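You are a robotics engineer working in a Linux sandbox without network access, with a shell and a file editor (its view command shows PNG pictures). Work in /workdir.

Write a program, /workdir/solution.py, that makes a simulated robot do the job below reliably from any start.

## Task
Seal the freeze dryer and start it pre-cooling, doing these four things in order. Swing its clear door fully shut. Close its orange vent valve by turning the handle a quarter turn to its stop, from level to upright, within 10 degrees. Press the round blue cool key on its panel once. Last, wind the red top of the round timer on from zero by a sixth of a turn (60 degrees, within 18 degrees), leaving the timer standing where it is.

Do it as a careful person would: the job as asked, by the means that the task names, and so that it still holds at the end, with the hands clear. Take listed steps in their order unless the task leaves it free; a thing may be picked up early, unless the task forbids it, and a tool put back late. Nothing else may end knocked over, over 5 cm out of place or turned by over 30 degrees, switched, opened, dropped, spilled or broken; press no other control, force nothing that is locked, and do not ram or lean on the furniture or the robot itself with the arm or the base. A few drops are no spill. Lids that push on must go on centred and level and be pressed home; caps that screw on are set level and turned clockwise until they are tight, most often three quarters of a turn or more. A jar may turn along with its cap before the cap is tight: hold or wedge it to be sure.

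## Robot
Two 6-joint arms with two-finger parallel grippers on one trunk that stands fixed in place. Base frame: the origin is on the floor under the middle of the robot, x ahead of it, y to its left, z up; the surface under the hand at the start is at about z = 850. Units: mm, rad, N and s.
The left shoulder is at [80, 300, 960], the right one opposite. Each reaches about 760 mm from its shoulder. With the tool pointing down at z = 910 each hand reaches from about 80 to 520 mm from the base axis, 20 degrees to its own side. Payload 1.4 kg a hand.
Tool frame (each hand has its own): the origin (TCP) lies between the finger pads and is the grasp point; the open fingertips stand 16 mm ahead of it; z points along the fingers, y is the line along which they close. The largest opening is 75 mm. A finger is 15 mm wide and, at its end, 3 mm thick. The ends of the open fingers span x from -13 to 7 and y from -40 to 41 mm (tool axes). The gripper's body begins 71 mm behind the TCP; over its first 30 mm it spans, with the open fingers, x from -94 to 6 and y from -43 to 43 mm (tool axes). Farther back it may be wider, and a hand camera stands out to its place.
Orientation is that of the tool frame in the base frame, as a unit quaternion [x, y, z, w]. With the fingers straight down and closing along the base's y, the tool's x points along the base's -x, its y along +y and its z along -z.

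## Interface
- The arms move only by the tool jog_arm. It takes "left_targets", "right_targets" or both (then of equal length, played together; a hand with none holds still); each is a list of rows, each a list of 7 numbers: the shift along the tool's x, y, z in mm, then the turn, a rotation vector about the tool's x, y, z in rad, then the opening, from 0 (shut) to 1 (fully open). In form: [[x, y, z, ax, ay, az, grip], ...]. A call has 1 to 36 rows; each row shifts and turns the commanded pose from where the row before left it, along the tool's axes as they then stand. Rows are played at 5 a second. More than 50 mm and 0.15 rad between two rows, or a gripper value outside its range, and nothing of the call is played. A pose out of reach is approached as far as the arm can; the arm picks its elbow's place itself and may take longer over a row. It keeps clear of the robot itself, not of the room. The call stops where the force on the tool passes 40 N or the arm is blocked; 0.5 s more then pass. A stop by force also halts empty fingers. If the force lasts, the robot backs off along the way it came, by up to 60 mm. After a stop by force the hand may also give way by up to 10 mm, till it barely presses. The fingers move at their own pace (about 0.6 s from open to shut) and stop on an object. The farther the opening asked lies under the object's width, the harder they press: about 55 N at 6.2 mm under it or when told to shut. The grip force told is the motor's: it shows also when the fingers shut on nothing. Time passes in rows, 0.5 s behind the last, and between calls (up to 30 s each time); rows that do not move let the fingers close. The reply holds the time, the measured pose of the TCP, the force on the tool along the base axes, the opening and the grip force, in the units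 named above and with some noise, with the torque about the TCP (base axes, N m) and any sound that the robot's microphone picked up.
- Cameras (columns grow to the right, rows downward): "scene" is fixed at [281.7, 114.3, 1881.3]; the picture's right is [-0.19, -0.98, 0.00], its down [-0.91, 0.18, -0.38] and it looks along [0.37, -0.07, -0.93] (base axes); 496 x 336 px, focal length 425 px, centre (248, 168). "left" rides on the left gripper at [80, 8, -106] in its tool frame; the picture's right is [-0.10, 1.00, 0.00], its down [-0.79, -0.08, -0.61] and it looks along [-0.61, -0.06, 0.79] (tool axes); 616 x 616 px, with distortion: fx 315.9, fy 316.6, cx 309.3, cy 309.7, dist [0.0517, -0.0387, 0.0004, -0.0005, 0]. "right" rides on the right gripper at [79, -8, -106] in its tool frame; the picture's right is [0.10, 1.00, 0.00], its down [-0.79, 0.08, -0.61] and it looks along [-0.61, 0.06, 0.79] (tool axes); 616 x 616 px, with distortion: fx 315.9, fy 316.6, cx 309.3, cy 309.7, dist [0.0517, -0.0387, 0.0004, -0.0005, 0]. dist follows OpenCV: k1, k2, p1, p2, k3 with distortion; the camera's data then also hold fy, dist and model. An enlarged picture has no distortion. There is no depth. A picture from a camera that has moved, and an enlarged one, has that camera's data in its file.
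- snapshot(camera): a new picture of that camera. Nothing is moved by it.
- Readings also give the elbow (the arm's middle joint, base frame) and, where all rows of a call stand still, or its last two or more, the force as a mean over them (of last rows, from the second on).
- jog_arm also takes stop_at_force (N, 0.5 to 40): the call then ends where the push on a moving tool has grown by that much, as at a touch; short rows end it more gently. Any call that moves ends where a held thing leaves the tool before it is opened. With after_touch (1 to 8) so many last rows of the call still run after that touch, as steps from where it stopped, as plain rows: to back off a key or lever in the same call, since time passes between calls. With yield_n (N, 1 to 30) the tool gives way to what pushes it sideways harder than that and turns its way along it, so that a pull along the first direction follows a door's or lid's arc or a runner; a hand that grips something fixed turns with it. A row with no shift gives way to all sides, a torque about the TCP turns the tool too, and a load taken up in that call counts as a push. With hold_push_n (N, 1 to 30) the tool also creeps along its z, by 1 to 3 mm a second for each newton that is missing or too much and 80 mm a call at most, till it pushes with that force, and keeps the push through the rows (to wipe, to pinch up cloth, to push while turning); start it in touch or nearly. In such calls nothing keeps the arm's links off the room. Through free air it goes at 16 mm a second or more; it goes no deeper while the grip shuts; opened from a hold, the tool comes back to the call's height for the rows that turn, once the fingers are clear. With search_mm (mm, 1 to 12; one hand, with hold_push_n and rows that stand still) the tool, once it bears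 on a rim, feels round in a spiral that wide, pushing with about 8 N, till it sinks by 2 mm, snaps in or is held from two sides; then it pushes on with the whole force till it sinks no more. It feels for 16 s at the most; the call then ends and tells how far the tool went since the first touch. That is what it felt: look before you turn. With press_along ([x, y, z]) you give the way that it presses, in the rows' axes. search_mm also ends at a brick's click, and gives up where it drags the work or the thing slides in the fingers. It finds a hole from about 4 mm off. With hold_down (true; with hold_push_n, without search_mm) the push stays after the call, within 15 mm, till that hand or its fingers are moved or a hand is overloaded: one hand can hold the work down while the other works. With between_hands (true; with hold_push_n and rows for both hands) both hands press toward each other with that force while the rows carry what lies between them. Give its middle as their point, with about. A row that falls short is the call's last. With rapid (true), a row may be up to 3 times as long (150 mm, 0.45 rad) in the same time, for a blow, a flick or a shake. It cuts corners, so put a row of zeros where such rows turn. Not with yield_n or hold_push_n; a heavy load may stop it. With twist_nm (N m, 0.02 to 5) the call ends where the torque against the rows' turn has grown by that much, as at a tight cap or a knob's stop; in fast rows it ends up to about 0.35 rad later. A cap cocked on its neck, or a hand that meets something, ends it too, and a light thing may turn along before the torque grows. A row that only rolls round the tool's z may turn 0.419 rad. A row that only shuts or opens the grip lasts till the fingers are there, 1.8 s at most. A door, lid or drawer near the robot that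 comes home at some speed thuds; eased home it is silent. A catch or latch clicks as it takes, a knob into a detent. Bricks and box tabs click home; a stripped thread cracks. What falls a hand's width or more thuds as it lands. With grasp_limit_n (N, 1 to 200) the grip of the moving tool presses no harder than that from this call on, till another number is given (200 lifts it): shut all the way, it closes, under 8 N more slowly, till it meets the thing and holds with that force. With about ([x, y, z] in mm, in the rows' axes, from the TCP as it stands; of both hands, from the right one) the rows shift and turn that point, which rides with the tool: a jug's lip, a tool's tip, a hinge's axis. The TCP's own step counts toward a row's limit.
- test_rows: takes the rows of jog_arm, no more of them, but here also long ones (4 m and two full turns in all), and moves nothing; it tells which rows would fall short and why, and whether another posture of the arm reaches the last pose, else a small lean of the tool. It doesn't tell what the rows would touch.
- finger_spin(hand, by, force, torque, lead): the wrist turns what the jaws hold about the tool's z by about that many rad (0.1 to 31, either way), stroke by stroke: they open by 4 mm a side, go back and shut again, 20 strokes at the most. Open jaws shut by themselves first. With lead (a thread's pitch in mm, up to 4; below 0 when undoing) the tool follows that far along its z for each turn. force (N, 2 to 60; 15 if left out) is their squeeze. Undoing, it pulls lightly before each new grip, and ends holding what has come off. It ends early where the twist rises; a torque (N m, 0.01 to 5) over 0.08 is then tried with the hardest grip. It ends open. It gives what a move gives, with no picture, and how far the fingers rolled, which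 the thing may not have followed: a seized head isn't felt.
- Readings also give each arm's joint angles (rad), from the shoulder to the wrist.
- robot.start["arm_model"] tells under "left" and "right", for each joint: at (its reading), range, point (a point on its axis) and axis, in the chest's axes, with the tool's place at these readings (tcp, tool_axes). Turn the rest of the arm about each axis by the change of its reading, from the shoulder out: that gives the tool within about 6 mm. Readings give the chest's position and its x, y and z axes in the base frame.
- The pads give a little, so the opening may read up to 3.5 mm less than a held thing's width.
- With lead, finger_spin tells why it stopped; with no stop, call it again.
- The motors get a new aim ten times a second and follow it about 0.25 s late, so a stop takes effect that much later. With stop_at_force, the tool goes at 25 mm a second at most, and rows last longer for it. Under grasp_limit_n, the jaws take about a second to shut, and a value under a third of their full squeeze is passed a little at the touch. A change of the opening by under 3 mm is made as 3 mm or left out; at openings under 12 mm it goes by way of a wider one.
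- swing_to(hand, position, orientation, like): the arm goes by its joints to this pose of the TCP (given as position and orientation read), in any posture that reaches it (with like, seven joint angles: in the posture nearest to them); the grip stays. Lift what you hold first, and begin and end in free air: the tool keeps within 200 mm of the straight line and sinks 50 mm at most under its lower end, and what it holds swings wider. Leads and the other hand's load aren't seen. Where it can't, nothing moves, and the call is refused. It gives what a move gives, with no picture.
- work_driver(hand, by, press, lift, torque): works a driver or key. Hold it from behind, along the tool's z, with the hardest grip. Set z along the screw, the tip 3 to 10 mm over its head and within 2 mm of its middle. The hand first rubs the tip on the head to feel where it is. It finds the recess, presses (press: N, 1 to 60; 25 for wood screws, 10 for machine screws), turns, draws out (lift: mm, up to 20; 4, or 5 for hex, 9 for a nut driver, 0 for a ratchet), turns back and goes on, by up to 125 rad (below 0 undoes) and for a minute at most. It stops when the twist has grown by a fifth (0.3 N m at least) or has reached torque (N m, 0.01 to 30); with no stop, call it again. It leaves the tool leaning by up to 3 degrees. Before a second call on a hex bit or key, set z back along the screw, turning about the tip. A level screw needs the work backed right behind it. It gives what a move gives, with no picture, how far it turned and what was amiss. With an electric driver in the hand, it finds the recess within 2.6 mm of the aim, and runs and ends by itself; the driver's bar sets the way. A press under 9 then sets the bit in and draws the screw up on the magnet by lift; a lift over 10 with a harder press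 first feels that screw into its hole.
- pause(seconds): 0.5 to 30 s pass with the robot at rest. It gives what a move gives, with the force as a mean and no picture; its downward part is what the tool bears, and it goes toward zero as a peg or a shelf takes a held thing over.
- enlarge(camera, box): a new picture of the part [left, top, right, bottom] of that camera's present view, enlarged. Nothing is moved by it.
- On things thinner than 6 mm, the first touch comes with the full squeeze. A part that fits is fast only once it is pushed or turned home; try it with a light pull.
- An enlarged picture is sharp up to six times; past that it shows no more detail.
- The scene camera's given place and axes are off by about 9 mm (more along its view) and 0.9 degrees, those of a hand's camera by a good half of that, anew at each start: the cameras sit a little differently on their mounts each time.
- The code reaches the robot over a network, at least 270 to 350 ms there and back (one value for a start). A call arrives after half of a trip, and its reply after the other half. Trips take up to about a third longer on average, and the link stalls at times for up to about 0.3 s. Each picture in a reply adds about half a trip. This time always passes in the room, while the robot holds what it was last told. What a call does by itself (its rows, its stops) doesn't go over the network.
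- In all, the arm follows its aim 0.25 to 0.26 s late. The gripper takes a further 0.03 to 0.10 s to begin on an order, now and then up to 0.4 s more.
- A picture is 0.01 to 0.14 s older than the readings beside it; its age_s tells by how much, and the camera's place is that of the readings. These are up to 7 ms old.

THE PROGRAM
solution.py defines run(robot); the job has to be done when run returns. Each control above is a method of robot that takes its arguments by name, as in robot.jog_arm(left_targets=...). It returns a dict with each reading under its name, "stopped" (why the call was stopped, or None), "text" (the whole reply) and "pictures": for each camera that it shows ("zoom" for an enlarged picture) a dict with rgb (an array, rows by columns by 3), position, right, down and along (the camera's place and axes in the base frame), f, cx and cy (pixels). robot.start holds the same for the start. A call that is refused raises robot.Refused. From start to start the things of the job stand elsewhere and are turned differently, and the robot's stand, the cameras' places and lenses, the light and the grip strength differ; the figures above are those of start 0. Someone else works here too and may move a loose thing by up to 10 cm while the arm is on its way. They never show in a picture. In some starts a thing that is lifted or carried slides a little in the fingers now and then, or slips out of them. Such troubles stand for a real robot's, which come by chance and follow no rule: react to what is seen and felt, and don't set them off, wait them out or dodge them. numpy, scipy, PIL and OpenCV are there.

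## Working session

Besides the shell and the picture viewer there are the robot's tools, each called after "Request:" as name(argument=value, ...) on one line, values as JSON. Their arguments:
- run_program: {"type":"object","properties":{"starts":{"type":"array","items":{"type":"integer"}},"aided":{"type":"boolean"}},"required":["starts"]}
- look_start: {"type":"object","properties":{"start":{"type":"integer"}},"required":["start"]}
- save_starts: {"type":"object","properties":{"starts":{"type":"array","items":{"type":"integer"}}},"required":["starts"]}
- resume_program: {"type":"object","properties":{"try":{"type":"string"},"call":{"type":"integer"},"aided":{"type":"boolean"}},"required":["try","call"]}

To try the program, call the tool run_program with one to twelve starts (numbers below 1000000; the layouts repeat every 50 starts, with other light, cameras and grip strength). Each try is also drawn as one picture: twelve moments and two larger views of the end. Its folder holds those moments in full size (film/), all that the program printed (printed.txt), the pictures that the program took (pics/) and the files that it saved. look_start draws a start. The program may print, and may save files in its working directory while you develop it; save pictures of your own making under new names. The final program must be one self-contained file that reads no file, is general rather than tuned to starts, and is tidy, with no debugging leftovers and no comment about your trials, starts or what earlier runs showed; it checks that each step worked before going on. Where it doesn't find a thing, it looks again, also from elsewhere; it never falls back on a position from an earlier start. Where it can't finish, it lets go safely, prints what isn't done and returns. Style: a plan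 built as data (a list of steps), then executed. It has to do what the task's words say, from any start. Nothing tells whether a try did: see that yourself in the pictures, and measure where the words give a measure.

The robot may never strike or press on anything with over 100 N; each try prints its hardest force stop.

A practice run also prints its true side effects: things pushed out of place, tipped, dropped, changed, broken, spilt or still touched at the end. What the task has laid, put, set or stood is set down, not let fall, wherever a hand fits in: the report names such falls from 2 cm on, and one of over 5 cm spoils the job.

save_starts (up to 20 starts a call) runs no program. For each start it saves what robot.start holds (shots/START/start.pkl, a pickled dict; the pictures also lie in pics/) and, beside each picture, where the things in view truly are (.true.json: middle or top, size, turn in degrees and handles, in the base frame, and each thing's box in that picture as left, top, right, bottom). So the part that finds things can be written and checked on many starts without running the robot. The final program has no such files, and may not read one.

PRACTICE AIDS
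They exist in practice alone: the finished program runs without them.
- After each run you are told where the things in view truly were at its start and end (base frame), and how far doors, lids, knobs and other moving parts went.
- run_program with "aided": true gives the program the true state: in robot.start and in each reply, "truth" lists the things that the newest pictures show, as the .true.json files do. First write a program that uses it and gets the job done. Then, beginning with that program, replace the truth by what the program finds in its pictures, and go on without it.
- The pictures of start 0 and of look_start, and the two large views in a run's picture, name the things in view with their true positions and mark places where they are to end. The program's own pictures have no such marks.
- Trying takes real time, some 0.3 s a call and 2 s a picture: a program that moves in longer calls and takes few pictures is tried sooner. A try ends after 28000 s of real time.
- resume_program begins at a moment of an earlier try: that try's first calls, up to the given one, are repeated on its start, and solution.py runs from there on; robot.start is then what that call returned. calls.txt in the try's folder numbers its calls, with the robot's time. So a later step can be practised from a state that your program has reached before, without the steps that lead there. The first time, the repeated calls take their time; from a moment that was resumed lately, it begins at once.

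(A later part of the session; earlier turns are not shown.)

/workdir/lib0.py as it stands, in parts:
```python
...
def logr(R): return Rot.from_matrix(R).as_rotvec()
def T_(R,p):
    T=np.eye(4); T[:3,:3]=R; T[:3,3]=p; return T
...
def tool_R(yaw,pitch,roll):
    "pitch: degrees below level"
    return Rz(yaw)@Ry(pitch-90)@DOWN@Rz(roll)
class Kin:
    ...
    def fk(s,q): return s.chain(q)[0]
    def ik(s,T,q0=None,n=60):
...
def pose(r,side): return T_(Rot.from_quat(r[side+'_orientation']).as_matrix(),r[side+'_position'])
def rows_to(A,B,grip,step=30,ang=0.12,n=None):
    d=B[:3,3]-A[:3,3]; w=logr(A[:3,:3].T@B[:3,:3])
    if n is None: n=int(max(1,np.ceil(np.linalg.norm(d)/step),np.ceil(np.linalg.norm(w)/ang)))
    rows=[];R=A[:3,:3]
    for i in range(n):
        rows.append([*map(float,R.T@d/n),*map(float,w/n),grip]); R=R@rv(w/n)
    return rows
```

Request:
run_program(starts=[0], aided=true)

```text
start 0: the program ran to its end; ended at 18 s after 15 calls; force stops 0; side effects: none; picture: runs/003_start0/film.png
truly, at the start (base frame, mm): freeze dryer door middle [700.0, 179.0, 1030.0], turned to 40.0 degrees (shut 0.0, open 115.0); vent valve middle [775.0, -100.0, 928.0], turned to 90.0 degrees (shut 0.0, open 90.0); cool key middle [796.0, -32.0, 1062.0], slid to -0.0 (shut 0.0, open 2.0); dial middle [657.0, 19.0, 898.0], turned to 0.0 degrees (shut 0.0, open 355.0); kitchen timer middle [657.0, 19.0, 867.0], turned -146.0 degrees; left cupboard door middle [429.0, 264.0, 460.0], turned to 0.0 degrees (shut 0.0, open 108.0)
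truly, at the end (base frame, mm): freeze dryer door middle [700.0, 179.0, 1030.0], turned to 40.0 degrees (shut 0.0, open 115.0); vent valve middle [775.0, -100.0, 928.0], turned to 90.0 degrees (shut 0.0, open 90.0); cool key middle [796.0, -32.0, 1062.0], slid to -0.0 (shut 0.0, open 2.0); dial middle [657.0, 19.0, 898.0], turned to 0.0 degrees (shut 0.0, open 355.0); vacuum key middle [796.0, -94.0, 1062.0], slid to -0.0 (shut 0.0, open 2.0); freeze dryer power switch middle [793.0, -20.0, 920.0], turned to -11.0 degrees (shut 11.0, open -11.0); kitchen timer middle [657.0, 19.0, 867.0], turned -146.0 degrees; empty glass vial middle [930.0, -236.0, 874.0], turned -90.0 degrees; empty glass vial middle [930.0, -270.0, 874.0], turned -90.0 degrees; empty glass vial middle [930.0, -304.0, 874.0], turned -90.0 degrees; empty glass vial middle [970.0, -236.0, 874.0], turned -90.0 degrees; empty vial tray middle [950.0, -270.0, 861.0], turned -90.0 degrees; empty glass vial middle [970.0, -270.0, 874.0], turned -90.0 degrees; empty glass vial middle [970.0, -304.0, 874.0], turned -90.0 degrees
truly, parts that move: freeze dryer door turns from 0 (shut) to 115 (open) degrees: 40 at the start, 40 to 40 on the way, 40 at the end; vent valve turns from 0 (shut) to 90 (open) degrees: 90 at the start, 90 to 90 on the way, 90 at the end; cool key slides from 0 (shut) to 2 (open) mm: -0 at the start, -0 to -0 on the way, -0 at the end; dial turns from 0 (shut) to 355 (open) degrees: 0 at the start, 0 to 0 on the way, 0 at the end; left cupboard door turns from 0 (shut) to 108 (open) degrees: 0 at the start, 0 to 0 on the way, 0 at the end; vacuum key slides from 0 (shut) to 2 (open) mm: -0 at the start, -0 to -0 on the way, -0 at the end; freeze dryer power switch turns from 11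 (shut) to -11 (open) degrees: -11 at the start, -11 to -11 on the way, -11 at the end
 -1.0], 'pivot': [657.0, 19.0, 889.0], 'now': 0.0, 'shut_open': [0.0, 355.0]}, 'kitchen timer': {'name': 'kitchen timer', 'centre': [657.0, 19.0, 867.0], 'size': [62.0, 62.0, 34.0], 'yaw': -146.0, 'tilt': 0, 'foot_top_z': [850.0, 884.0]}, 'left cupboard door': {'name': 'left cupboard door', 'centre': [429.0, 264.0, 460.0], 'handles': [[382.0, 97.0, 647.0]], 'moves': 'turns', 'axis': [0.0, 0.0, -1.0], 'pivot': [420.0, 479.0, 460.0], 'now': 0.0, 'shut_open': [0.0, 108.0]}}
right err [ 1.1  0.7 -4.1] [0.11 0.92 0.  ] None [-4.3, -0.4, -3.0] [0.0, 0.471, 0.0, 1.18, 1.506, 1.569, 0.0] [] 2.5
time: 2.5
left_position: [399.9, 297.5, 893.7]
left_orientation: [0.006, 1.0, -0.003, 0.006]
left_ft_force: [0.0, 0.3, -0.4]
left_moment: [0.0, -0.04, -0.02]
left_finger_gap: 75.0
left_gripper_force: 0.0
left_joint angles: [0.005, 0.457, 0.0, 1.602, 1.068, 1.566, -0.005]
left_elbow: [197.1, 298.9, 1196.9]
right_position: [401.1, -299.3, 995.9]
right_orientation: [0.0, 1.0, 0.001, -0.008]
right_ft_force: [-4.3, -0.4, -3.0]
right_moment: [0.01, -0.07, 0.07]
right_finger_gap: 75.0
right_gripper_force: 0.1
right_joint angles: [0.0, 0.471, 0.0, 1.18, 1.506, 1.569, 0.0]
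right_elbow: [200.1, -299.8, 1195.0]
right joints allow a turn about the tool's z of: [2.094, -2.094]
chest position: [-0.1, -0.1, 960.0]
chest axes: [[1.0, 0.0, 0.0], [0.0, 1.0, 0.0], [0.0, 0.0, 1.0]]
dict_keys(['stopped', 'text', 'time', 'left_position', 'left_orientation', 'left_ft_force', 'left_moment', 'left_finger_gap', 'left_gripper_force', 'left_joint angles', 'left_elbow', 'right_position', 'right_orientation', 'right_ft_force', 'right_moment', 'right_finger_gap', 'right_gripper_force', 'right_joint angles', 'right_elbow', "right joints allow a turn about the tool's z of", 'chest position', 'chest axes', 'truth', 'pictures'])
right err [ 1.6 -1.  -3.6] [ 0.32  0.55 -0.32] None [4.0, 1.2, 2.9] [0.164, -0.103, 0.0, 1.997, 0.038, 1.401, -0.056] [] 5.7
taken
dict_keys(['stopped', 'text', 'taken', 'truth', 'pictures'])
right err [-0.6 -4.5 -1.9] [-0.4   0.75  0.2 ] None [-10.2, -4.3, -2.7] [0.339, 0.483, 0.0, 1.436, -0.161, 1.644, 0.01] [] 8.4
right err [0.9 1.3 6.7] [-0.12 -0.99  0.17] None [-9.0, -2.6, -2.8] [0.307, 0.724, 0.0, 0.927, 0.517, 1.609, 0.017] [] 11.0
left err [ 0.2 -1.3 -6.5] [-0.11  0.69 -0.34] None [4.8, 0.0, -0.2] [0.003, 0.374, 0.0, 1.328, 1.45, 1.569, -0.003] [] 13.7
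left err [ 0.8 -0.5 -1. ] [ 0.4   0.36 -0.15] None [4.8, 0.1, 3.5] [-0.105, -0.309, 0.0, 2.14, 0.134, 1.148, -0.175] [] 16.7
```

```bash
cd /workdir; ls runs/003_start0 runs/003_start0/pics; cat runs/003_start0/calls.txt | cut -c1-200; cat > mont.py <<'E'
import sys
from PIL import Image, ImageDraw
out=sys.argv[1]; cols=int(sys.argv[2]); w=int(sys.argv[3]); fs=sys.argv[4:]
ims=[Image.open(f).convert('RGB') for f in fs]
ims=[i.resize((w,int(i.height*w/i.width)),Image.LANCZOS) for i in ims]
h=max(i.height for i in ims); rows=(len(ims)+cols-1)//cols
W=Image.new('RGB',(w*cols,h*rows))
for k,i in enumerate(ims):
    ImageDraw.Draw(i).text((3,3),'/'.join(fs[k].split('/')[-3:]).replace('pics/',''),fill=(255,255,0))
    W.paste(i,((k%cols)*w,(k//cols)*h))
W.save(out)
E
python3 mont.py v/a.png 3 616 $(ls runs/003_start0/pics/*.png | grep -v 000_)
```

```text
runs/003_start0:
calls.txt
film
film.png
pics
printed.txt
solution.py

runs/003_start0/pics:
000_left.json
000_left.png
000_right.json
000_right.png
000_scene.json
000_scene.png
001_zoom.json
001_zoom.png
002_zoom.json
002_zoom.png
006_right.json
006_right.png
008_right.json
008_right.png
009_scene.json
009_scene.png
011_right.json
011_right.png
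012_zoom.json
012_zoom.png
016_left.json
016_left.png
017_scene.json
017_scene.png
1 0.2 s enlarge
2 0.7 s enlarge
3 2.5 s jog_arm
4 5.7 s jog_arm
5 6.0 s snapshot
6 8.4 s jog_arm
7 8.7 s snapshot
8 9.2 s snapshot
9 11.0 s jog_arm
10 11.4 s snapshot
11 11.9 s enlarge
12 13.7 s jog_arm
13 16.7 s jog_arm
14 17.1 s snapshot
15 17.6 s snapshot
```

View /workdir/v/a.png

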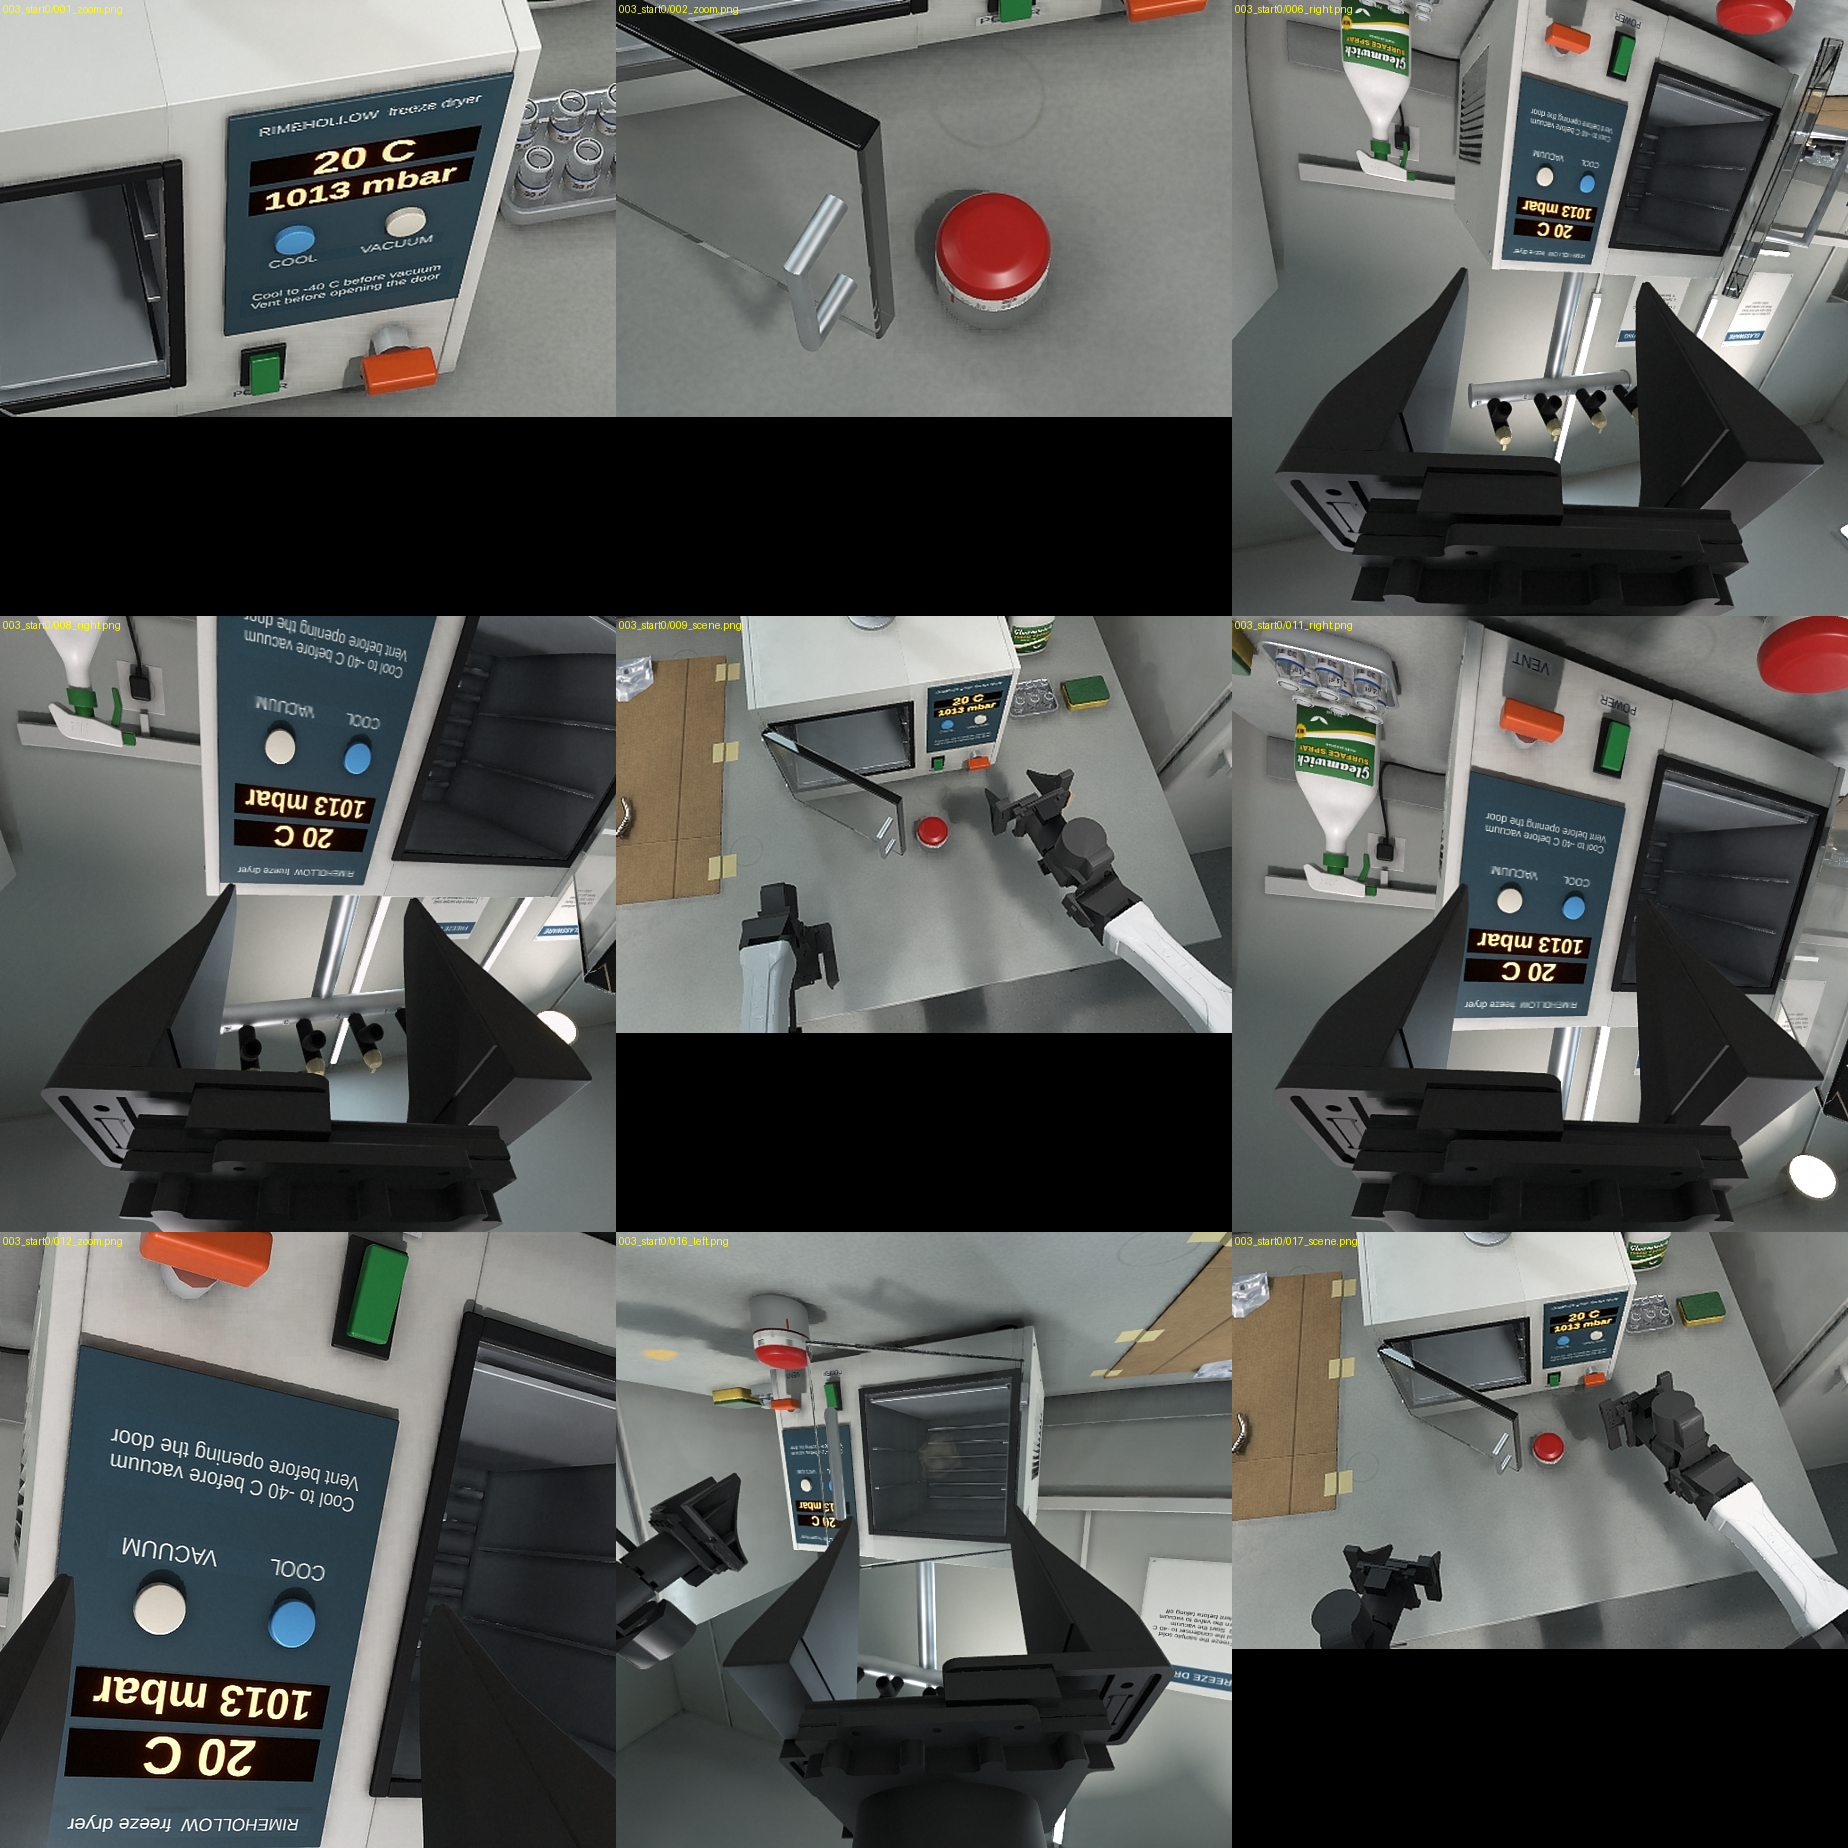

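```bash
cd /workdir; ls runs/003_start0/film; python3 -c "
from PIL import Image
import glob
for f in sorted(glob.glob('runs/003_start0/film/*'))[:2]+['runs/003_start0/film.png','runs/003_start0/pics/001_zoom.png','runs/003_start0/pics/012_zoom.png']: print(f,Image.open(f).size)"; cat runs/003_start0/pics/012_zoom.json runs/003_start0/pics/011_right.json runs/003_start0/pics/001_zoom.json
```

```text
00_0s.png
01_0s.png
02_6s.png
03_6s.png
04_9s.png
05_9s.png
06_17s.png
07_17s.png
08_18s.png
09_18s.png
10_18s.png
11_18s.png
runs/003_start0/film/00_0s.png (640, 400)
runs/003_start0/film/01_0s.png (640, 400)
runs/003_start0/film.png (1280, 1000)
runs/003_start0/pics/001_zoom.png (496, 336)
runs/003_start0/pics/012_zoom.png (616, 616)
{"position": [524.9, -159.8, 1021.9], "right": [-0.3127, 0.9459, -0.0874], "down": [-0.0885, 0.0626, 0.9941], "along": [0.9458, 0.3185, 0.0641], "f": 655.9, "cx": 225.2, "cy": 429.0, "age_s": 0.111}{"position": [524.9, -159.8, 1022.0], "right": [-0.3127, 0.9458, -0.0874], "down": [-0.0886, 0.0626, 0.9941], "along": [0.9457, 0.3185, 0.0642], "f": 315.9, "cx": 309.3, "cy": 309.7, "fy": 316.6, "dist": [0.0517, -0.0387, 0.0004, -0.0005, 0], "model": "radial", "age_s": 0.13}{"position": [281.7, 114.3, 1881.3], "right": [-0.194, -0.981, 0.0], "down": [-0.9075, 0.1795, -0.3798], "along": [0.3726, -0.0737, -0.9251], "f": 1429.4, "cx": 174.1, "cy": 463.7, "age_s": 0.14}
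```

View /workdir/runs/003_start0/film.png

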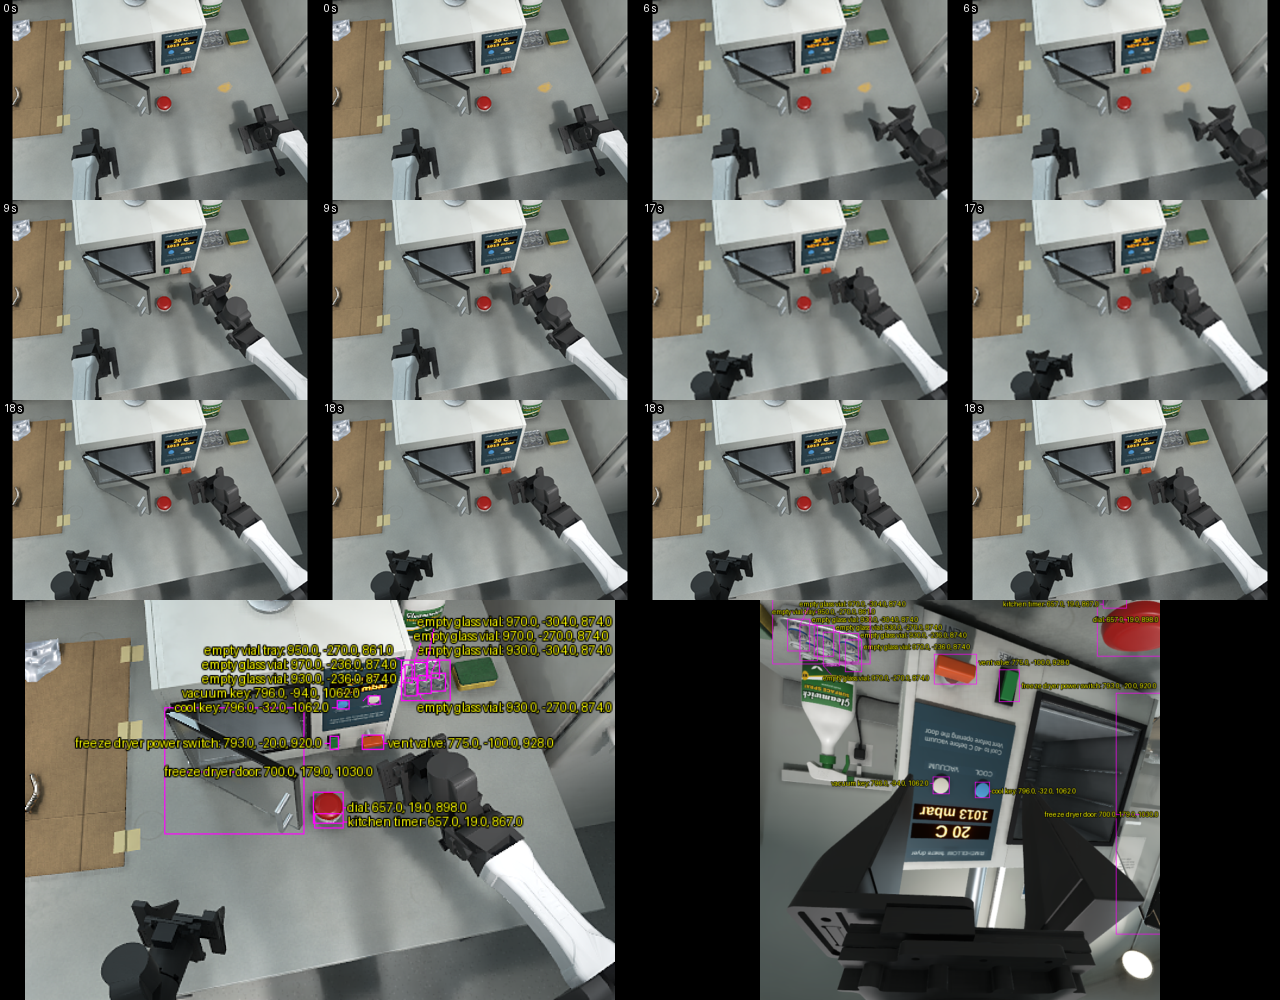

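```bash
cd /workdir; cat > h0.py <<'E'
class Dev:
    def __init__(s,robot):
        s.r=robot; s.s=robot.start; s.cmd={h:pose(s.s,h) for h in ('left','right')}; s.g={'left':1.0,'right':1.0}; s.log=[]; s.last=s.s
    def rep(s,h,r,tag=''):
        M=pose(r,h);T=s.cmd[h]; s.last=r
        snd=[l for l in r['text'].split('\n') if not l.startswith(('left','right','chest','time'))]
        print(f"{tag} {h[0]} p",M[:3,3].round(1),'err',(M[:3,3]-T[:3,3]).round(1),np.degrees(logr(M[:3,:3]@T[:3,:3].T)).round(1),'F',r[h+'_ft_force'],'M',r[h+'_moment'],'gap',r[h+'_finger_gap'],r['stopped'],snd,r['time'])
    def go(s,h,T,grip=None,tag='',step=30,ang=0.12,**kw):
        if grip is not None: s.g[h]=grip
        rows=rows_to(s.cmd[h],T,s.g[h],step,ang)
        for i in range(0,len(rows),36): r=s.r.jog_arm(**{h+'_targets':rows[i:i+36]},**kw)
        s.cmd[h]=T; s.rep(h,r,tag)
        return r
    def path(s,h,Ts,tag='',step=30,ang=0.12,**kw):
        rows=[];A=s.cmd[h]
        for T in Ts: rows+=rows_to(A,T,s.g[h],step,ang); A=T
        for i in range(0,len(rows),36): r=s.r.jog_arm(**{h+'_targets':rows[i:i+36]},**kw)
        s.cmd[h]=A; s.rep(h,r,tag)
        return r
    def grip(s,h,g,tag='',**kw):
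        s.g[h]=g; r=s.r.jog_arm(**{h+'_targets':[[0,0,0,0,0,0,g]]},**kw); s.rep(h,r,tag); return r
    def snap(s,c,name,box=None):
        r=s.r.snapshot(camera=c) if box is None else s.r.enlarge(camera=c,box=box)
        p=r['pictures'][c if box is None else 'zoom']
        pickle.dump({'pic':p,'truth':r.get('truth'),'read':{k:v for k,v in s.last.items() if k not in('pictures','truth')}},open(name+'.pkl','wb'))
        cv2.imwrite(name+'.png',p['rgb'][:,:,::-1])
        return r
E
cat > e2.py <<'E'
def run(robot):
    d=Dev(robot)
    d.go('right',T_(tool_R(0,90,0),[380,-300,980]))
    d.go('left',T_(tool_R(0,90,0),[360,300,980]))
    d.go('left',T_(tool_R(-70,25,0),[380,230,1080]))
    d.go('right',T_(tool_R(0,90,0),[400,-60,960]))
    d.snap('left','side_open')
    d.grip('right',0); d.snap('left','side_shut'); d.snap('right','own_shut')
    d.grip('right',1)
    d.go('right',T_(tool_R(0,90,90),[400,-60,960])); d.snap('left','front_open')
    d.go('right',T_(tool_R(0,90,-90),[400,-60,960])); d.snap('left','back_open')
    d.go('right',T_(tool_R(0,90,0),[400,-200,980]))
    d.go('right',T_(tool_R(5,30,0),[640,-70,1100])); d.snap('right','p1'); d.snap('right','p1z',[170,20,470,320])
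    d.go('right',T_(tool_R(25,30,0),[660,-150,1080])); d.snap('right','p2'); d.snap('right','p2z',[170,20,470,320])
    d.go('right',T_(tool_R(25,45,0),[680,-140,980])); d.snap('right','p3'); d.snap('right','p3z',[200,60,440,300])
    d.go('right',T_(tool_R(60,50,0),[620,-90,960])); d.snap('right','t1'); d.snap('right','t1z',[200,60,440,300])
    d.go('right',T_(tool_R(50,25,0),[560,-130,1080])); d.snap('right','d1')
E
cat lib0.py h0.py e2.py > solution.py
python3 - <<'E'
exec(open('lib0.py').read())
s=pickle.load(open('shots/0/start.pkl','rb'))
k=Kin(s,'right')
for a in [((0,90,0),[400,-60,960]),((0,90,90),[400,-60,960]),((0,90,-90),[400,-60,960]),((60,50,0),[620,-90,960]),((50,25,0),[560,-130,1080])]:
    print(k.ik(T_(tool_R(*a[0]),a[1])))
k=Kin(s,'left'); print(k.ik(T_(tool_R(-70,25,0),[380,230,1080])))
E
```

```text
(array([0.56, 0.78, 0.  , 0.81, 1.54, 1.57, 0.56]), np.float64(2.4597169601365945))
(array([0.52, 0.47, 0.  , 1.32, 1.35, 1.57, 2.06]), np.float64(6.974367617415164))
(array([ 0.7 ,  0.72,  0.  ,  0.92,  1.5 ,  1.57, -0.87]), np.float64(0.0003430640661679517))
(array([ 0.27,  1.25,  0.  ,  0.03,  1.31,  1.11, -0.64]), np.float64(17.557161083889085))
(array([ 0.16,  0.33,  0.  ,  1.4 ,  0.39,  0.94, -0.35]), np.float64(0.000724885825086339))
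(array([-0.19, -0.05,  0.  ,  1.71,  1.16,  0.46, -1.22]), np.float64(0.0491009773413252))
```

Request:
run_program(starts=[0], aided=true)

```text
start 0: the program ran to its end; ended at 40 s after 28 calls; force stops 0; side effects: none; picture: runs/004_start0/film.png
truly, at the start (base frame, mm): freeze dryer door middle [700.0, 179.0, 1030.0], turned to 40.0 degrees (shut 0.0, open 115.0); vent valve middle [775.0, -100.0, 928.0], turned to 90.0 degrees (shut 0.0, open 90.0); cool key middle [796.0, -32.0, 1062.0], slid to -0.0 (shut 0.0, open 2.0); dial middle [657.0, 19.0, 898.0], turned to 0.0 degrees (shut 0.0, open 355.0); kitchen timer middle [657.0, 19.0, 867.0], turned -146.0 degrees; left cupboard door middle [429.0, 264.0, 460.0], turned to 0.0 degrees (shut 0.0, open 108.0)
truly, at the end (base frame, mm): freeze dryer door middle [700.0, 179.0, 1030.0], turned to 40.0 degrees (shut 0.0, open 115.0); vent valve middle [775.0, -100.0, 928.0], turned to 90.0 degrees (shut 0.0, open 90.0); cool key middle [796.0, -32.0, 1062.0], slid to -0.0 (shut 0.0, open 2.0); dial middle [657.0, 19.0, 898.0], turned to 0.0 degrees (shut 0.0, open 355.0); kitchen timer middle [657.0, 19.0, 867.0], turned -146.0 degrees
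truly, parts that move: freeze dryer door turns from 0 (shut) to 115 (open) degrees: 40 at the start, 40 to 40 on the way, 40 at the end; vent valve turns from 0 (shut) to 90 (open) degrees: 90 at the start, 90 to 90 on the way, 90 at the end; cool key slides from 0 (shut) to 2 (open) mm: -0 at the start, -0 to -0 on the way, -0 at the end; dial turns from 0 (shut) to 355 (open) degrees: 0 at the start, 0 to 0 on the way, 0 at the end; left cupboard door turns from 0 (shut) to 108 (open) degrees: 0 at the start, 0 to 0 on the way, 0 at the end; freeze dryer power switch turns from 11 (shut) to -11 (open) degrees: -11 at the start, -11 to -11 on the way, -11 at the end; vacuum key slides from 0 (shut) to 2 (open) mm: -0 at the start, -0 to -0 on the way, -0 at the end
 r p [ 380.4 -299.3  975.8] err [ 0.4  0.7 -4.2] [0.1 0.7 0.1] F [-0.8, -0.5, -2.0] M [0.0, -0.06, 0.08] gap 75.0 None [] 1.6
 l p [359.2 300.9 974.3] err [-0.8  0.9 -5.7] [-0.1  0.9 -0.1] F [0.5, -0.5, -1.1] M [0.0, 0.0, -0.01] gap 75.0 None [] 3.2
 l p [ 379.4  229.5 1078.7] err [-0.6 -0.5 -1.3] [0.3 0.2 0. ] F [-3.8, -4.2, -2.8] M [0.09, -0.01, 0.01] gap 75.0 None [] 6.8
 r p [397.4 -60.1 963.9] err [-2.6 -0.1  3.9] [0.6 0.1 0.2] F [-10.5, -7.2, -3.8] M [0.06, -0.02, 0.06] gap 75.0 None [] 9.5
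 r p [398.7 -60.4 962.8] err [-1.3 -0.4  2.8] [ 0.3 -0.3  0.1] F [-3.0, -1.9, -0.2] M [0.01, 0.02, 0.04] gap 0.0 None [] 11.4
 r p [399.1 -60.7 962.3] err [-0.9 -0.7  2.3] [ 0.2 -0.3  0.1] F [-0.6, -1.2, 0.5] M [0.01, 0.04, 0.05] gap 75.0 None [] 13.9
 r p [401.5 -61.9 956.1] err [ 1.5 -1.9 -3.9] [-0.5  0.5  2.3] F [8.4, 4.9, 1.5] M [-0.01, 0.04, 0.01] gap 75.0 None [] 17.8
 r p [399.7 -62.3 962. ] err [-0.3 -2.3  2. ] [  0.8  -0.1 -85.1] F [4.5, 2.9, 3.0] M [-0.01, 0.08, -0.04] gap 75.0 None [] 22.3
 r p [272.9 -74.  976.7] err [-127.1  126.    -3.3] [  0.5   0.  -77.8] F [4.0, 2.5, 3.2] M [0.01, -0.01, 0.06] gap 75.0 None [] 26.4
 r p [ 311.2 -125.  1006.2] err [-328.8  -55.   -93.8] [ 29.9  40.2 -76.8] F [-3.9, -3.8, -3.7] M [0.09, 0.0, 0.03] gap 75.0 None [] 27.9
 r p [ 233.5 -137.5  978.3] err [-426.5   12.5 -101.7] [ 29.7  40.5 -75.8] F [2.3, 0.5, 3.1] M [0.02, 0.07, 0.07] gap 75.0 None [] 30.4
 r p [229.9 -79.2 898.9] err [-450.1   60.8  -81.1] [ 30.6  39.5 -77. ] F [0.0, 0.9, 2.3] M [-0.09, 0.06, 0.0] gap 75.0 None [] 33.1
 r p [272.2 -14.4 928.1] err [-347.8   75.6  -31.9] [ 30.4  40.  -77. ] F [-2.0, -1.6, 1.0] M [0.01, 0.04, -0.09] gap 75.0 None [] 36.2
 r p [ 243.   -66.2 1049.3] err [-317.    63.8  -30.7] [ 29.8  39.9 -76. ] F [-0.1, -4.3, -3.2] M [0.05, 0.01, 0.11] gap 75.0 None [] 39.2
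```

```bash
cd /workdir; R=runs/004_start0; ls $R; python3 mont.py v/a.png 2 760 $R/side_open.png $R/side_shut.png $R/front_open.png $R/own_shut.png
```

```text
back_open.pkl
back_open.png
calls.txt
d1.pkl
d1.png
film
film.png
front_open.pkl
front_open.png
own_shut.pkl
own_shut.png
p1.pkl
p1.png
p1z.pkl
p1z.png
p2.pkl
p2.png
p2z.pkl
p2z.png
p3.pkl
p3.png
p3z.pkl
p3z.png
pics
printed.txt
side_open.pkl
side_open.png
side_shut.pkl
side_shut.png
solution.py
t1.pkl
t1.png
t1z.pkl
t1z.png
```

View /workdir/v/a.png

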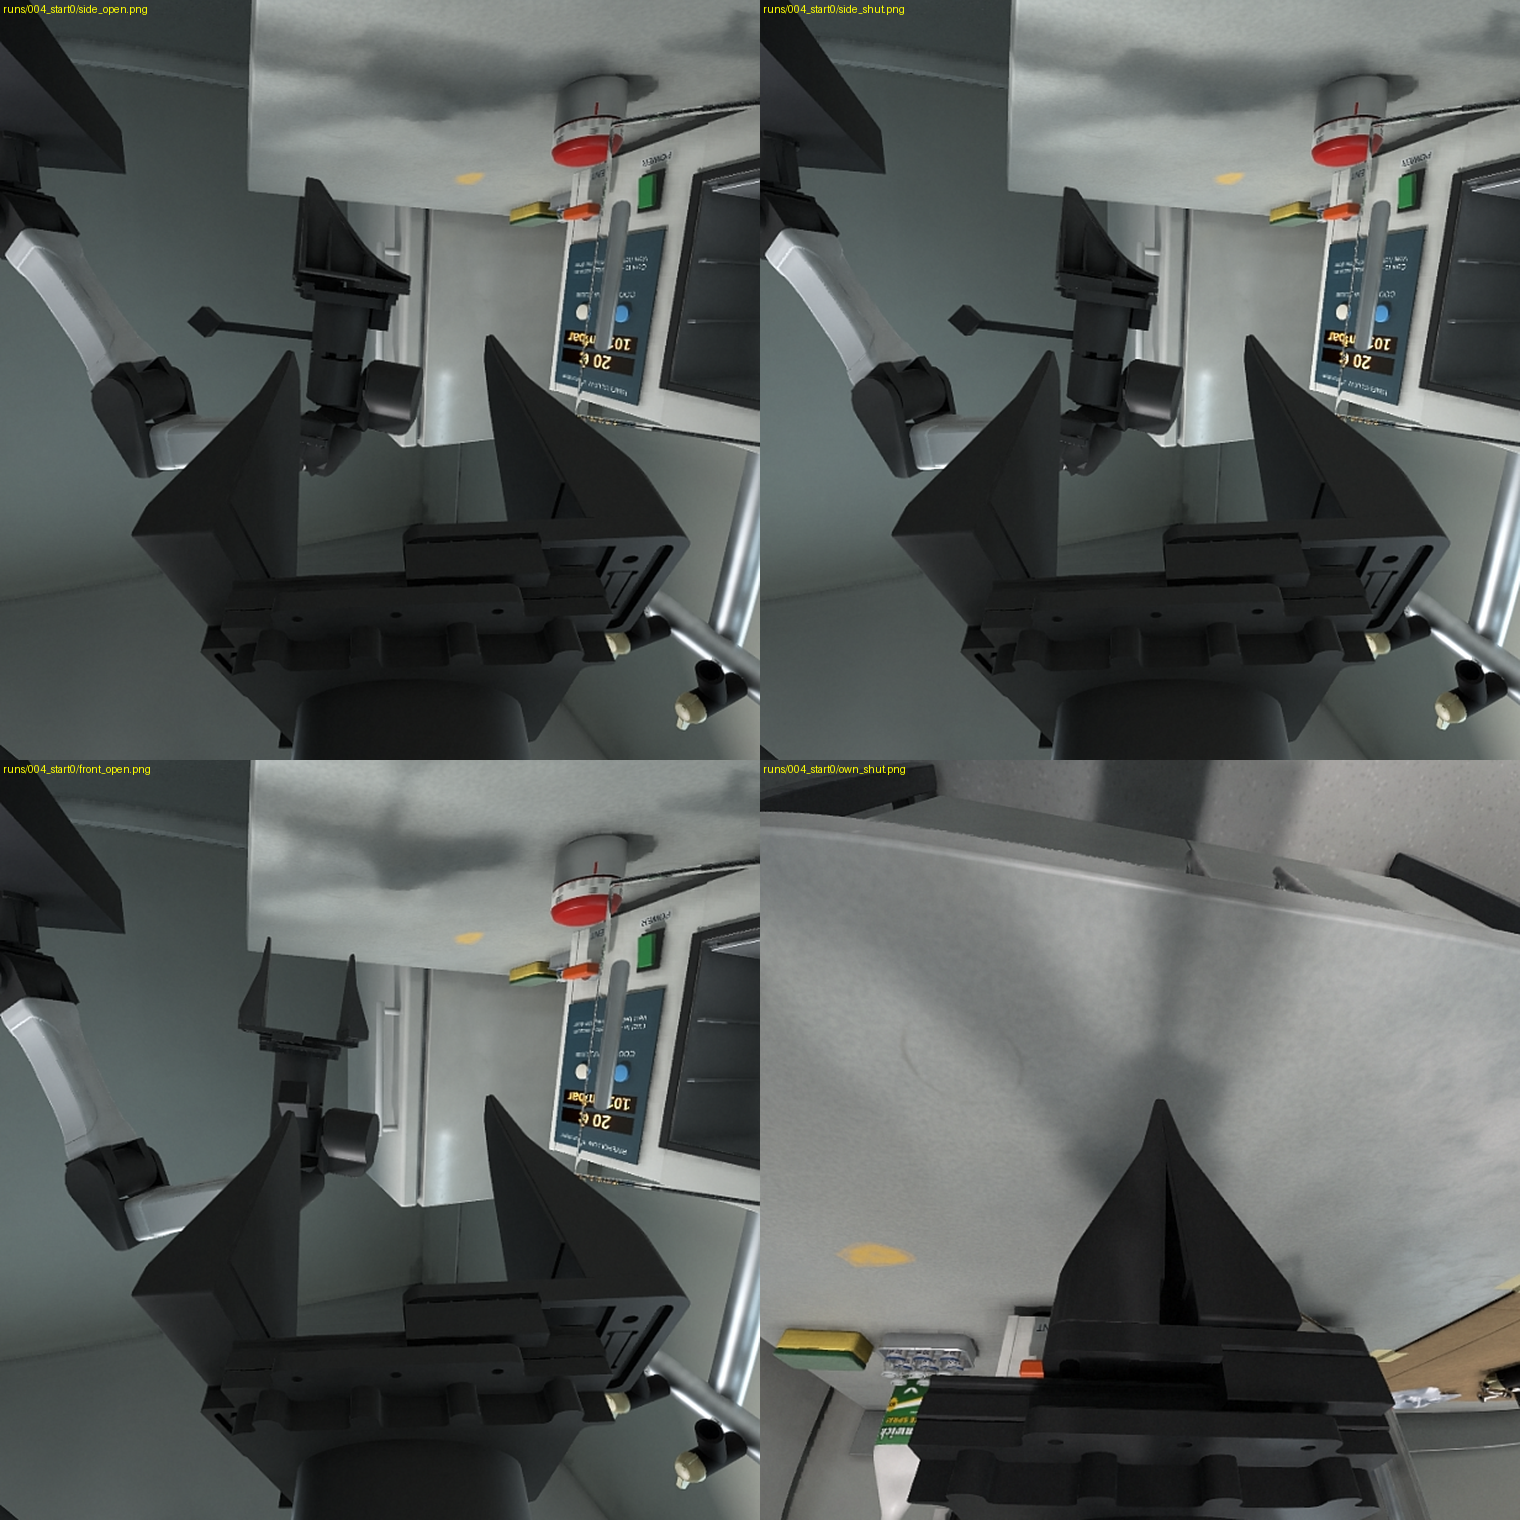

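```bash
cd /workdir; cat > h0.py <<'E'
class Dev:
    def __init__(s,robot):
        s.r=robot; s.s=robot.start; s.cmd={h:pose(s.s,h) for h in ('left','right')}; s.g={h:min(1,s.s[h+'_finger_gap']/75) for h in ('left','right')}; s.last=s.s
        s.k={h:Kin(s.s,h) for h in ('left','right')} if 'arm_model' in s.s else None
        s.truth={}; s.note(s.s)
    def note(s,r):
        for t in r.get('truth') or []: s.truth[t['name']]=t
    def rep(s,h,r,tag=''):
        M=pose(r,h);T=s.cmd[h]; s.last=r
        snd=[l for l in r['text'].split('\n') if not l.startswith(('left','right','chest','time'))]
        e=M[:3,3]-T[:3,3]; w=np.degrees(logr(M[:3,:3]@T[:3,:3].T))
        print(f"{tag} {h[0]} p",M[:3,3].round(1),'err',e.round(1),w.round(1),'F',r[h+'_ft_force'],'M',r[h+'_moment'],'gap',r[h+'_finger_gap'],r['stopped'] or '',snd or '',r['time'])
        if r['stopped'] or np.linalg.norm(e)>25 or np.linalg.norm(w)>10: s.cmd[h]=M
    def go(s,h,T,grip=None,**kw):
        if grip is not None: s.g[h]=grip
        return s.path(h,[T],**kw)
    def jgo(s,h,T,grip=None,**kw):
        if grip is not None: s.g[h]=grip
        k=s.k[h]; q0,_=k.ik(s.cmd[h],s.last[h+'_joint angles']); q1,e=k.ik(T,[0,.4,0,1.5,.6,1.57,0],200)
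        if e>1: print('IK short',e,q1)
        n=int(np.ceil(np.abs(q1-q0).max()/0.09))+1
        return s.path(h,[k.fk(q0+(q1-q0)*(i+1)/n) for i in range(n)],step=45,ang=0.145,**kw)
    def path(s,h,Ts,tag='',step=30,ang=0.12,hold=0,**kw):
        rows=[];A=s.cmd[h]
        for T in Ts: rows+=rows_to(A,T,s.g[h],step,ang); A=T
        rows+=[[0,0,0,0,0,0,s.g[h]]]*hold
        for i in range(0,len(rows),36):
            r=s.r.jog_arm(**{h+'_targets':rows[i:i+36]},**kw)
            if r['stopped']: break
        s.cmd[h]=A; s.rep(h,r,tag)
        return r
    def grip(s,h,g,tag='',**kw):
        s.g[h]=g; r=s.r.jog_arm(**{h+'_targets':[[0,0,0,0,0,0,g]]},**kw); s.rep(h,r,tag); return r
    def snap(s,c,name,box=None):
        r=s.r.snapshot(camera=c) if box is None else s.r.enlarge(camera=c,box=[int(b) for b in box])
        p=r['pictures'][c if box is None else 'zoom']; s.note(r)
        pickle.dump({'pic':p,'truth':r.get('truth'),'read':{k:v for k,v in s.last.items() if k not in('pictures','truth')}},open(name+'.pkl','wb'))
        cv2.imwrite(name+'.png',p['rgb'][:,:,::-1])
        return p
E
cat > e2.py <<'E'
def run(robot):
    d=Dev(robot)
    d.go('right',T_(tool_R(0,90,0),[380,-300,980]))
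    d.jgo('right',T_(tool_R(5,30,0),[640,-70,1100])); d.snap('right','p1'); d.snap('right','p1z',[170,20,470,320])
    d.jgo('right',T_(tool_R(25,30,0),[660,-150,1080])); d.snap('right','p2'); d.snap('right','p2z',[170,20,470,320])
    d.jgo('right',T_(tool_R(25,45,0),[680,-140,980])); d.snap('right','p3'); d.snap('right','p3z',[200,60,440,300])
    d.jgo('right',T_(tool_R(50,40,0),[610,-70,950])); d.snap('right','t1'); d.snap('right','t1z',[200,60,440,300])
    d.jgo('right',T_(tool_R(50,25,0),[560,-130,1080])); d.snap('right','d1')
    d.jgo('right',T_(tool_R(0,25,0),[560,-30,1080])); d.snap('right','d2')
    d.jgo('right',T_(tool_R(15,30,0),[560,-130,1060])); d.snap('right','d3')
E
cat lib0.py h0.py e2.py > solution.py
```

```text
(no output)
```

Request:
run_program(starts=[0], aided=true)

```text
start 0: the program ran to its end; ended at 28 s after 19 calls; force stops 0; side effects: none; picture: runs/005_start0/film.png
truly, at the start (base frame, mm): freeze dryer door middle [700.0, 179.0, 1030.0], turned to 40.0 degrees (shut 0.0, open 115.0); vent valve middle [775.0, -100.0, 928.0], turned to 90.0 degrees (shut 0.0, open 90.0); cool key middle [796.0, -32.0, 1062.0], slid to -0.0 (shut 0.0, open 2.0); dial middle [657.0, 19.0, 898.0], turned to 0.0 degrees (shut 0.0, open 355.0); kitchen timer middle [657.0, 19.0, 867.0], turned -146.0 degrees; left cupboard door middle [429.0, 264.0, 460.0], turned to 0.0 degrees (shut 0.0, open 108.0)
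truly, at the end (base frame, mm): freeze dryer door middle [700.0, 179.0, 1030.0], turned to 40.0 degrees (shut 0.0, open 115.0); vent valve middle [775.0, -100.0, 928.0], turned to 90.0 degrees (shut 0.0, open 90.0); cool key middle [796.0, -32.0, 1062.0], slid to -0.0 (shut 0.0, open 2.0); dial middle [657.0, 19.0, 898.0], turned to 0.0 degrees (shut 0.0, open 355.0); vacuum key middle [796.0, -94.0, 1062.0], slid to -0.0 (shut 0.0, open 2.0); kitchen timer middle [657.0, 19.0, 867.0], turned -146.0 degrees; freeze dryer power switch middle [793.0, -20.0, 920.0], turned to -11.0 degrees (shut 11.0, open -11.0); left cupboard door middle [429.0, 264.0, 460.0], turned to 0.0 degrees (shut 0.0, open 108.0); empty glass vial middle [930.0, -236.0, 874.0], turned -90.0 degrees
truly, parts that move: freeze dryer door turns from 0 (shut) to 115 (open) degrees: 40 at the start, 40 to 40 on the way, 40 at the end; vent valve turns from 0 (shut) to 90 (open) degrees: 90 at the start, 90 to 90 on the way, 90 at the end; cool key slides from 0 (shut) to 2 (open) mm: -0 at the start, -0 to -0 on the way, -0 at the end; dial turns from 0 (shut) to 355 (open) degrees: 0 at the start, 0 to 0 on the way, 0 at the end; left cupboard door turns from 0 (shut) to 108 (open) degrees: 0 at the start, 0 to 0 on the way, 0 at the end; vacuum key slides from 0 (shut) to 2 (open) mm: -0 at the start, -0 to -0 on the way, -0 at the end; freeze dryer power switch turns from 11 (shut) to -11 (open) degrees: -11 at the start, -11 to -11 on the way, -11 at the end
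 r p [ 380.4 -299.3  975.8] err [ 0.4  0.7 -4.2] [0.1 0.7 0.1] F [-0.8, -0.5, -2.0] M [0.0, -0.06, 0.08] gap 75.0   1.6
IK short 4.961291938009847 [0.45 0.99 0.   0.18 0.96 1.88 0.18]
 r p [ 636.7  -72.1 1102.7] err [-0.3 -0.7  5. ] [ 0.3 -0.3  0.2] F [0.6, 1.0, 1.3] M [-0.05, 0.07, 0.02] gap 75.0 stopped in row 15 (right hand): the arm was blocked; the commanded pose is now the measured one ['stops so far: 1', 'stopped in row 15 (right hand): the arm was blocked; the commanded pose is now the measured one'] 6.0
 r p [ 662.2 -149.2 1079.4] err [ 2.2  0.8 -0.6] [ 0.  -0.5 -0.1] F [-3.9, 0.3, -2.8] M [0.01, -0.09, -0.06] gap 75.0  ['stops so far: 1'] 9.3
IK short 17.22497709624874 [ 0.22  1.24  0.    0.03  1.08  1.42 -0.15]
 r p [ 670.  -145.1  990.8] err [ 5.4 -1.6 18. ] [ 1.  -3.  -0.1] F [4.9, 0.2, 1.9] M [0.03, -0.05, 0.01] gap 75.0  ['stops so far: 1'] 13.2
 r p [609.5 -72.6 943.3] err [-0.5 -2.6 -6.7] [-0.3  0.3 -0.7] F [3.0, 0.3, -0.8] M [0.0, -0.03, -0.04] gap 75.0  ['stops so far: 1'] 16.7
 r p [ 562.4 -132.5 1071.2] err [ 2.4 -2.5 -8.8] [-0.6  0.4 -0. ] F [6.6, 0.6, 2.8] M [-0.06, -0.03, -0.01] gap 75.0  ['stops so far: 1'] 19.9
 r p [ 559.9  -32.8 1077.7] err [-0.1 -2.8 -2.3] [-0.1  0.2  0.2] F [-7.2, -6.6, -4.0] M [0.01, -0.05, 0.02] gap 75.0  ['stops so far: 1'] 24.4
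 r p [ 562.2 -129.1 1052.9] err [ 2.2  0.9 -7.1] [-0.2  1.3 -0. ] F [5.5, 3.2, 2.1] M [0.0, 0.05, -0.03] gap 75.0  ['stops so far: 1'] 27.1
```

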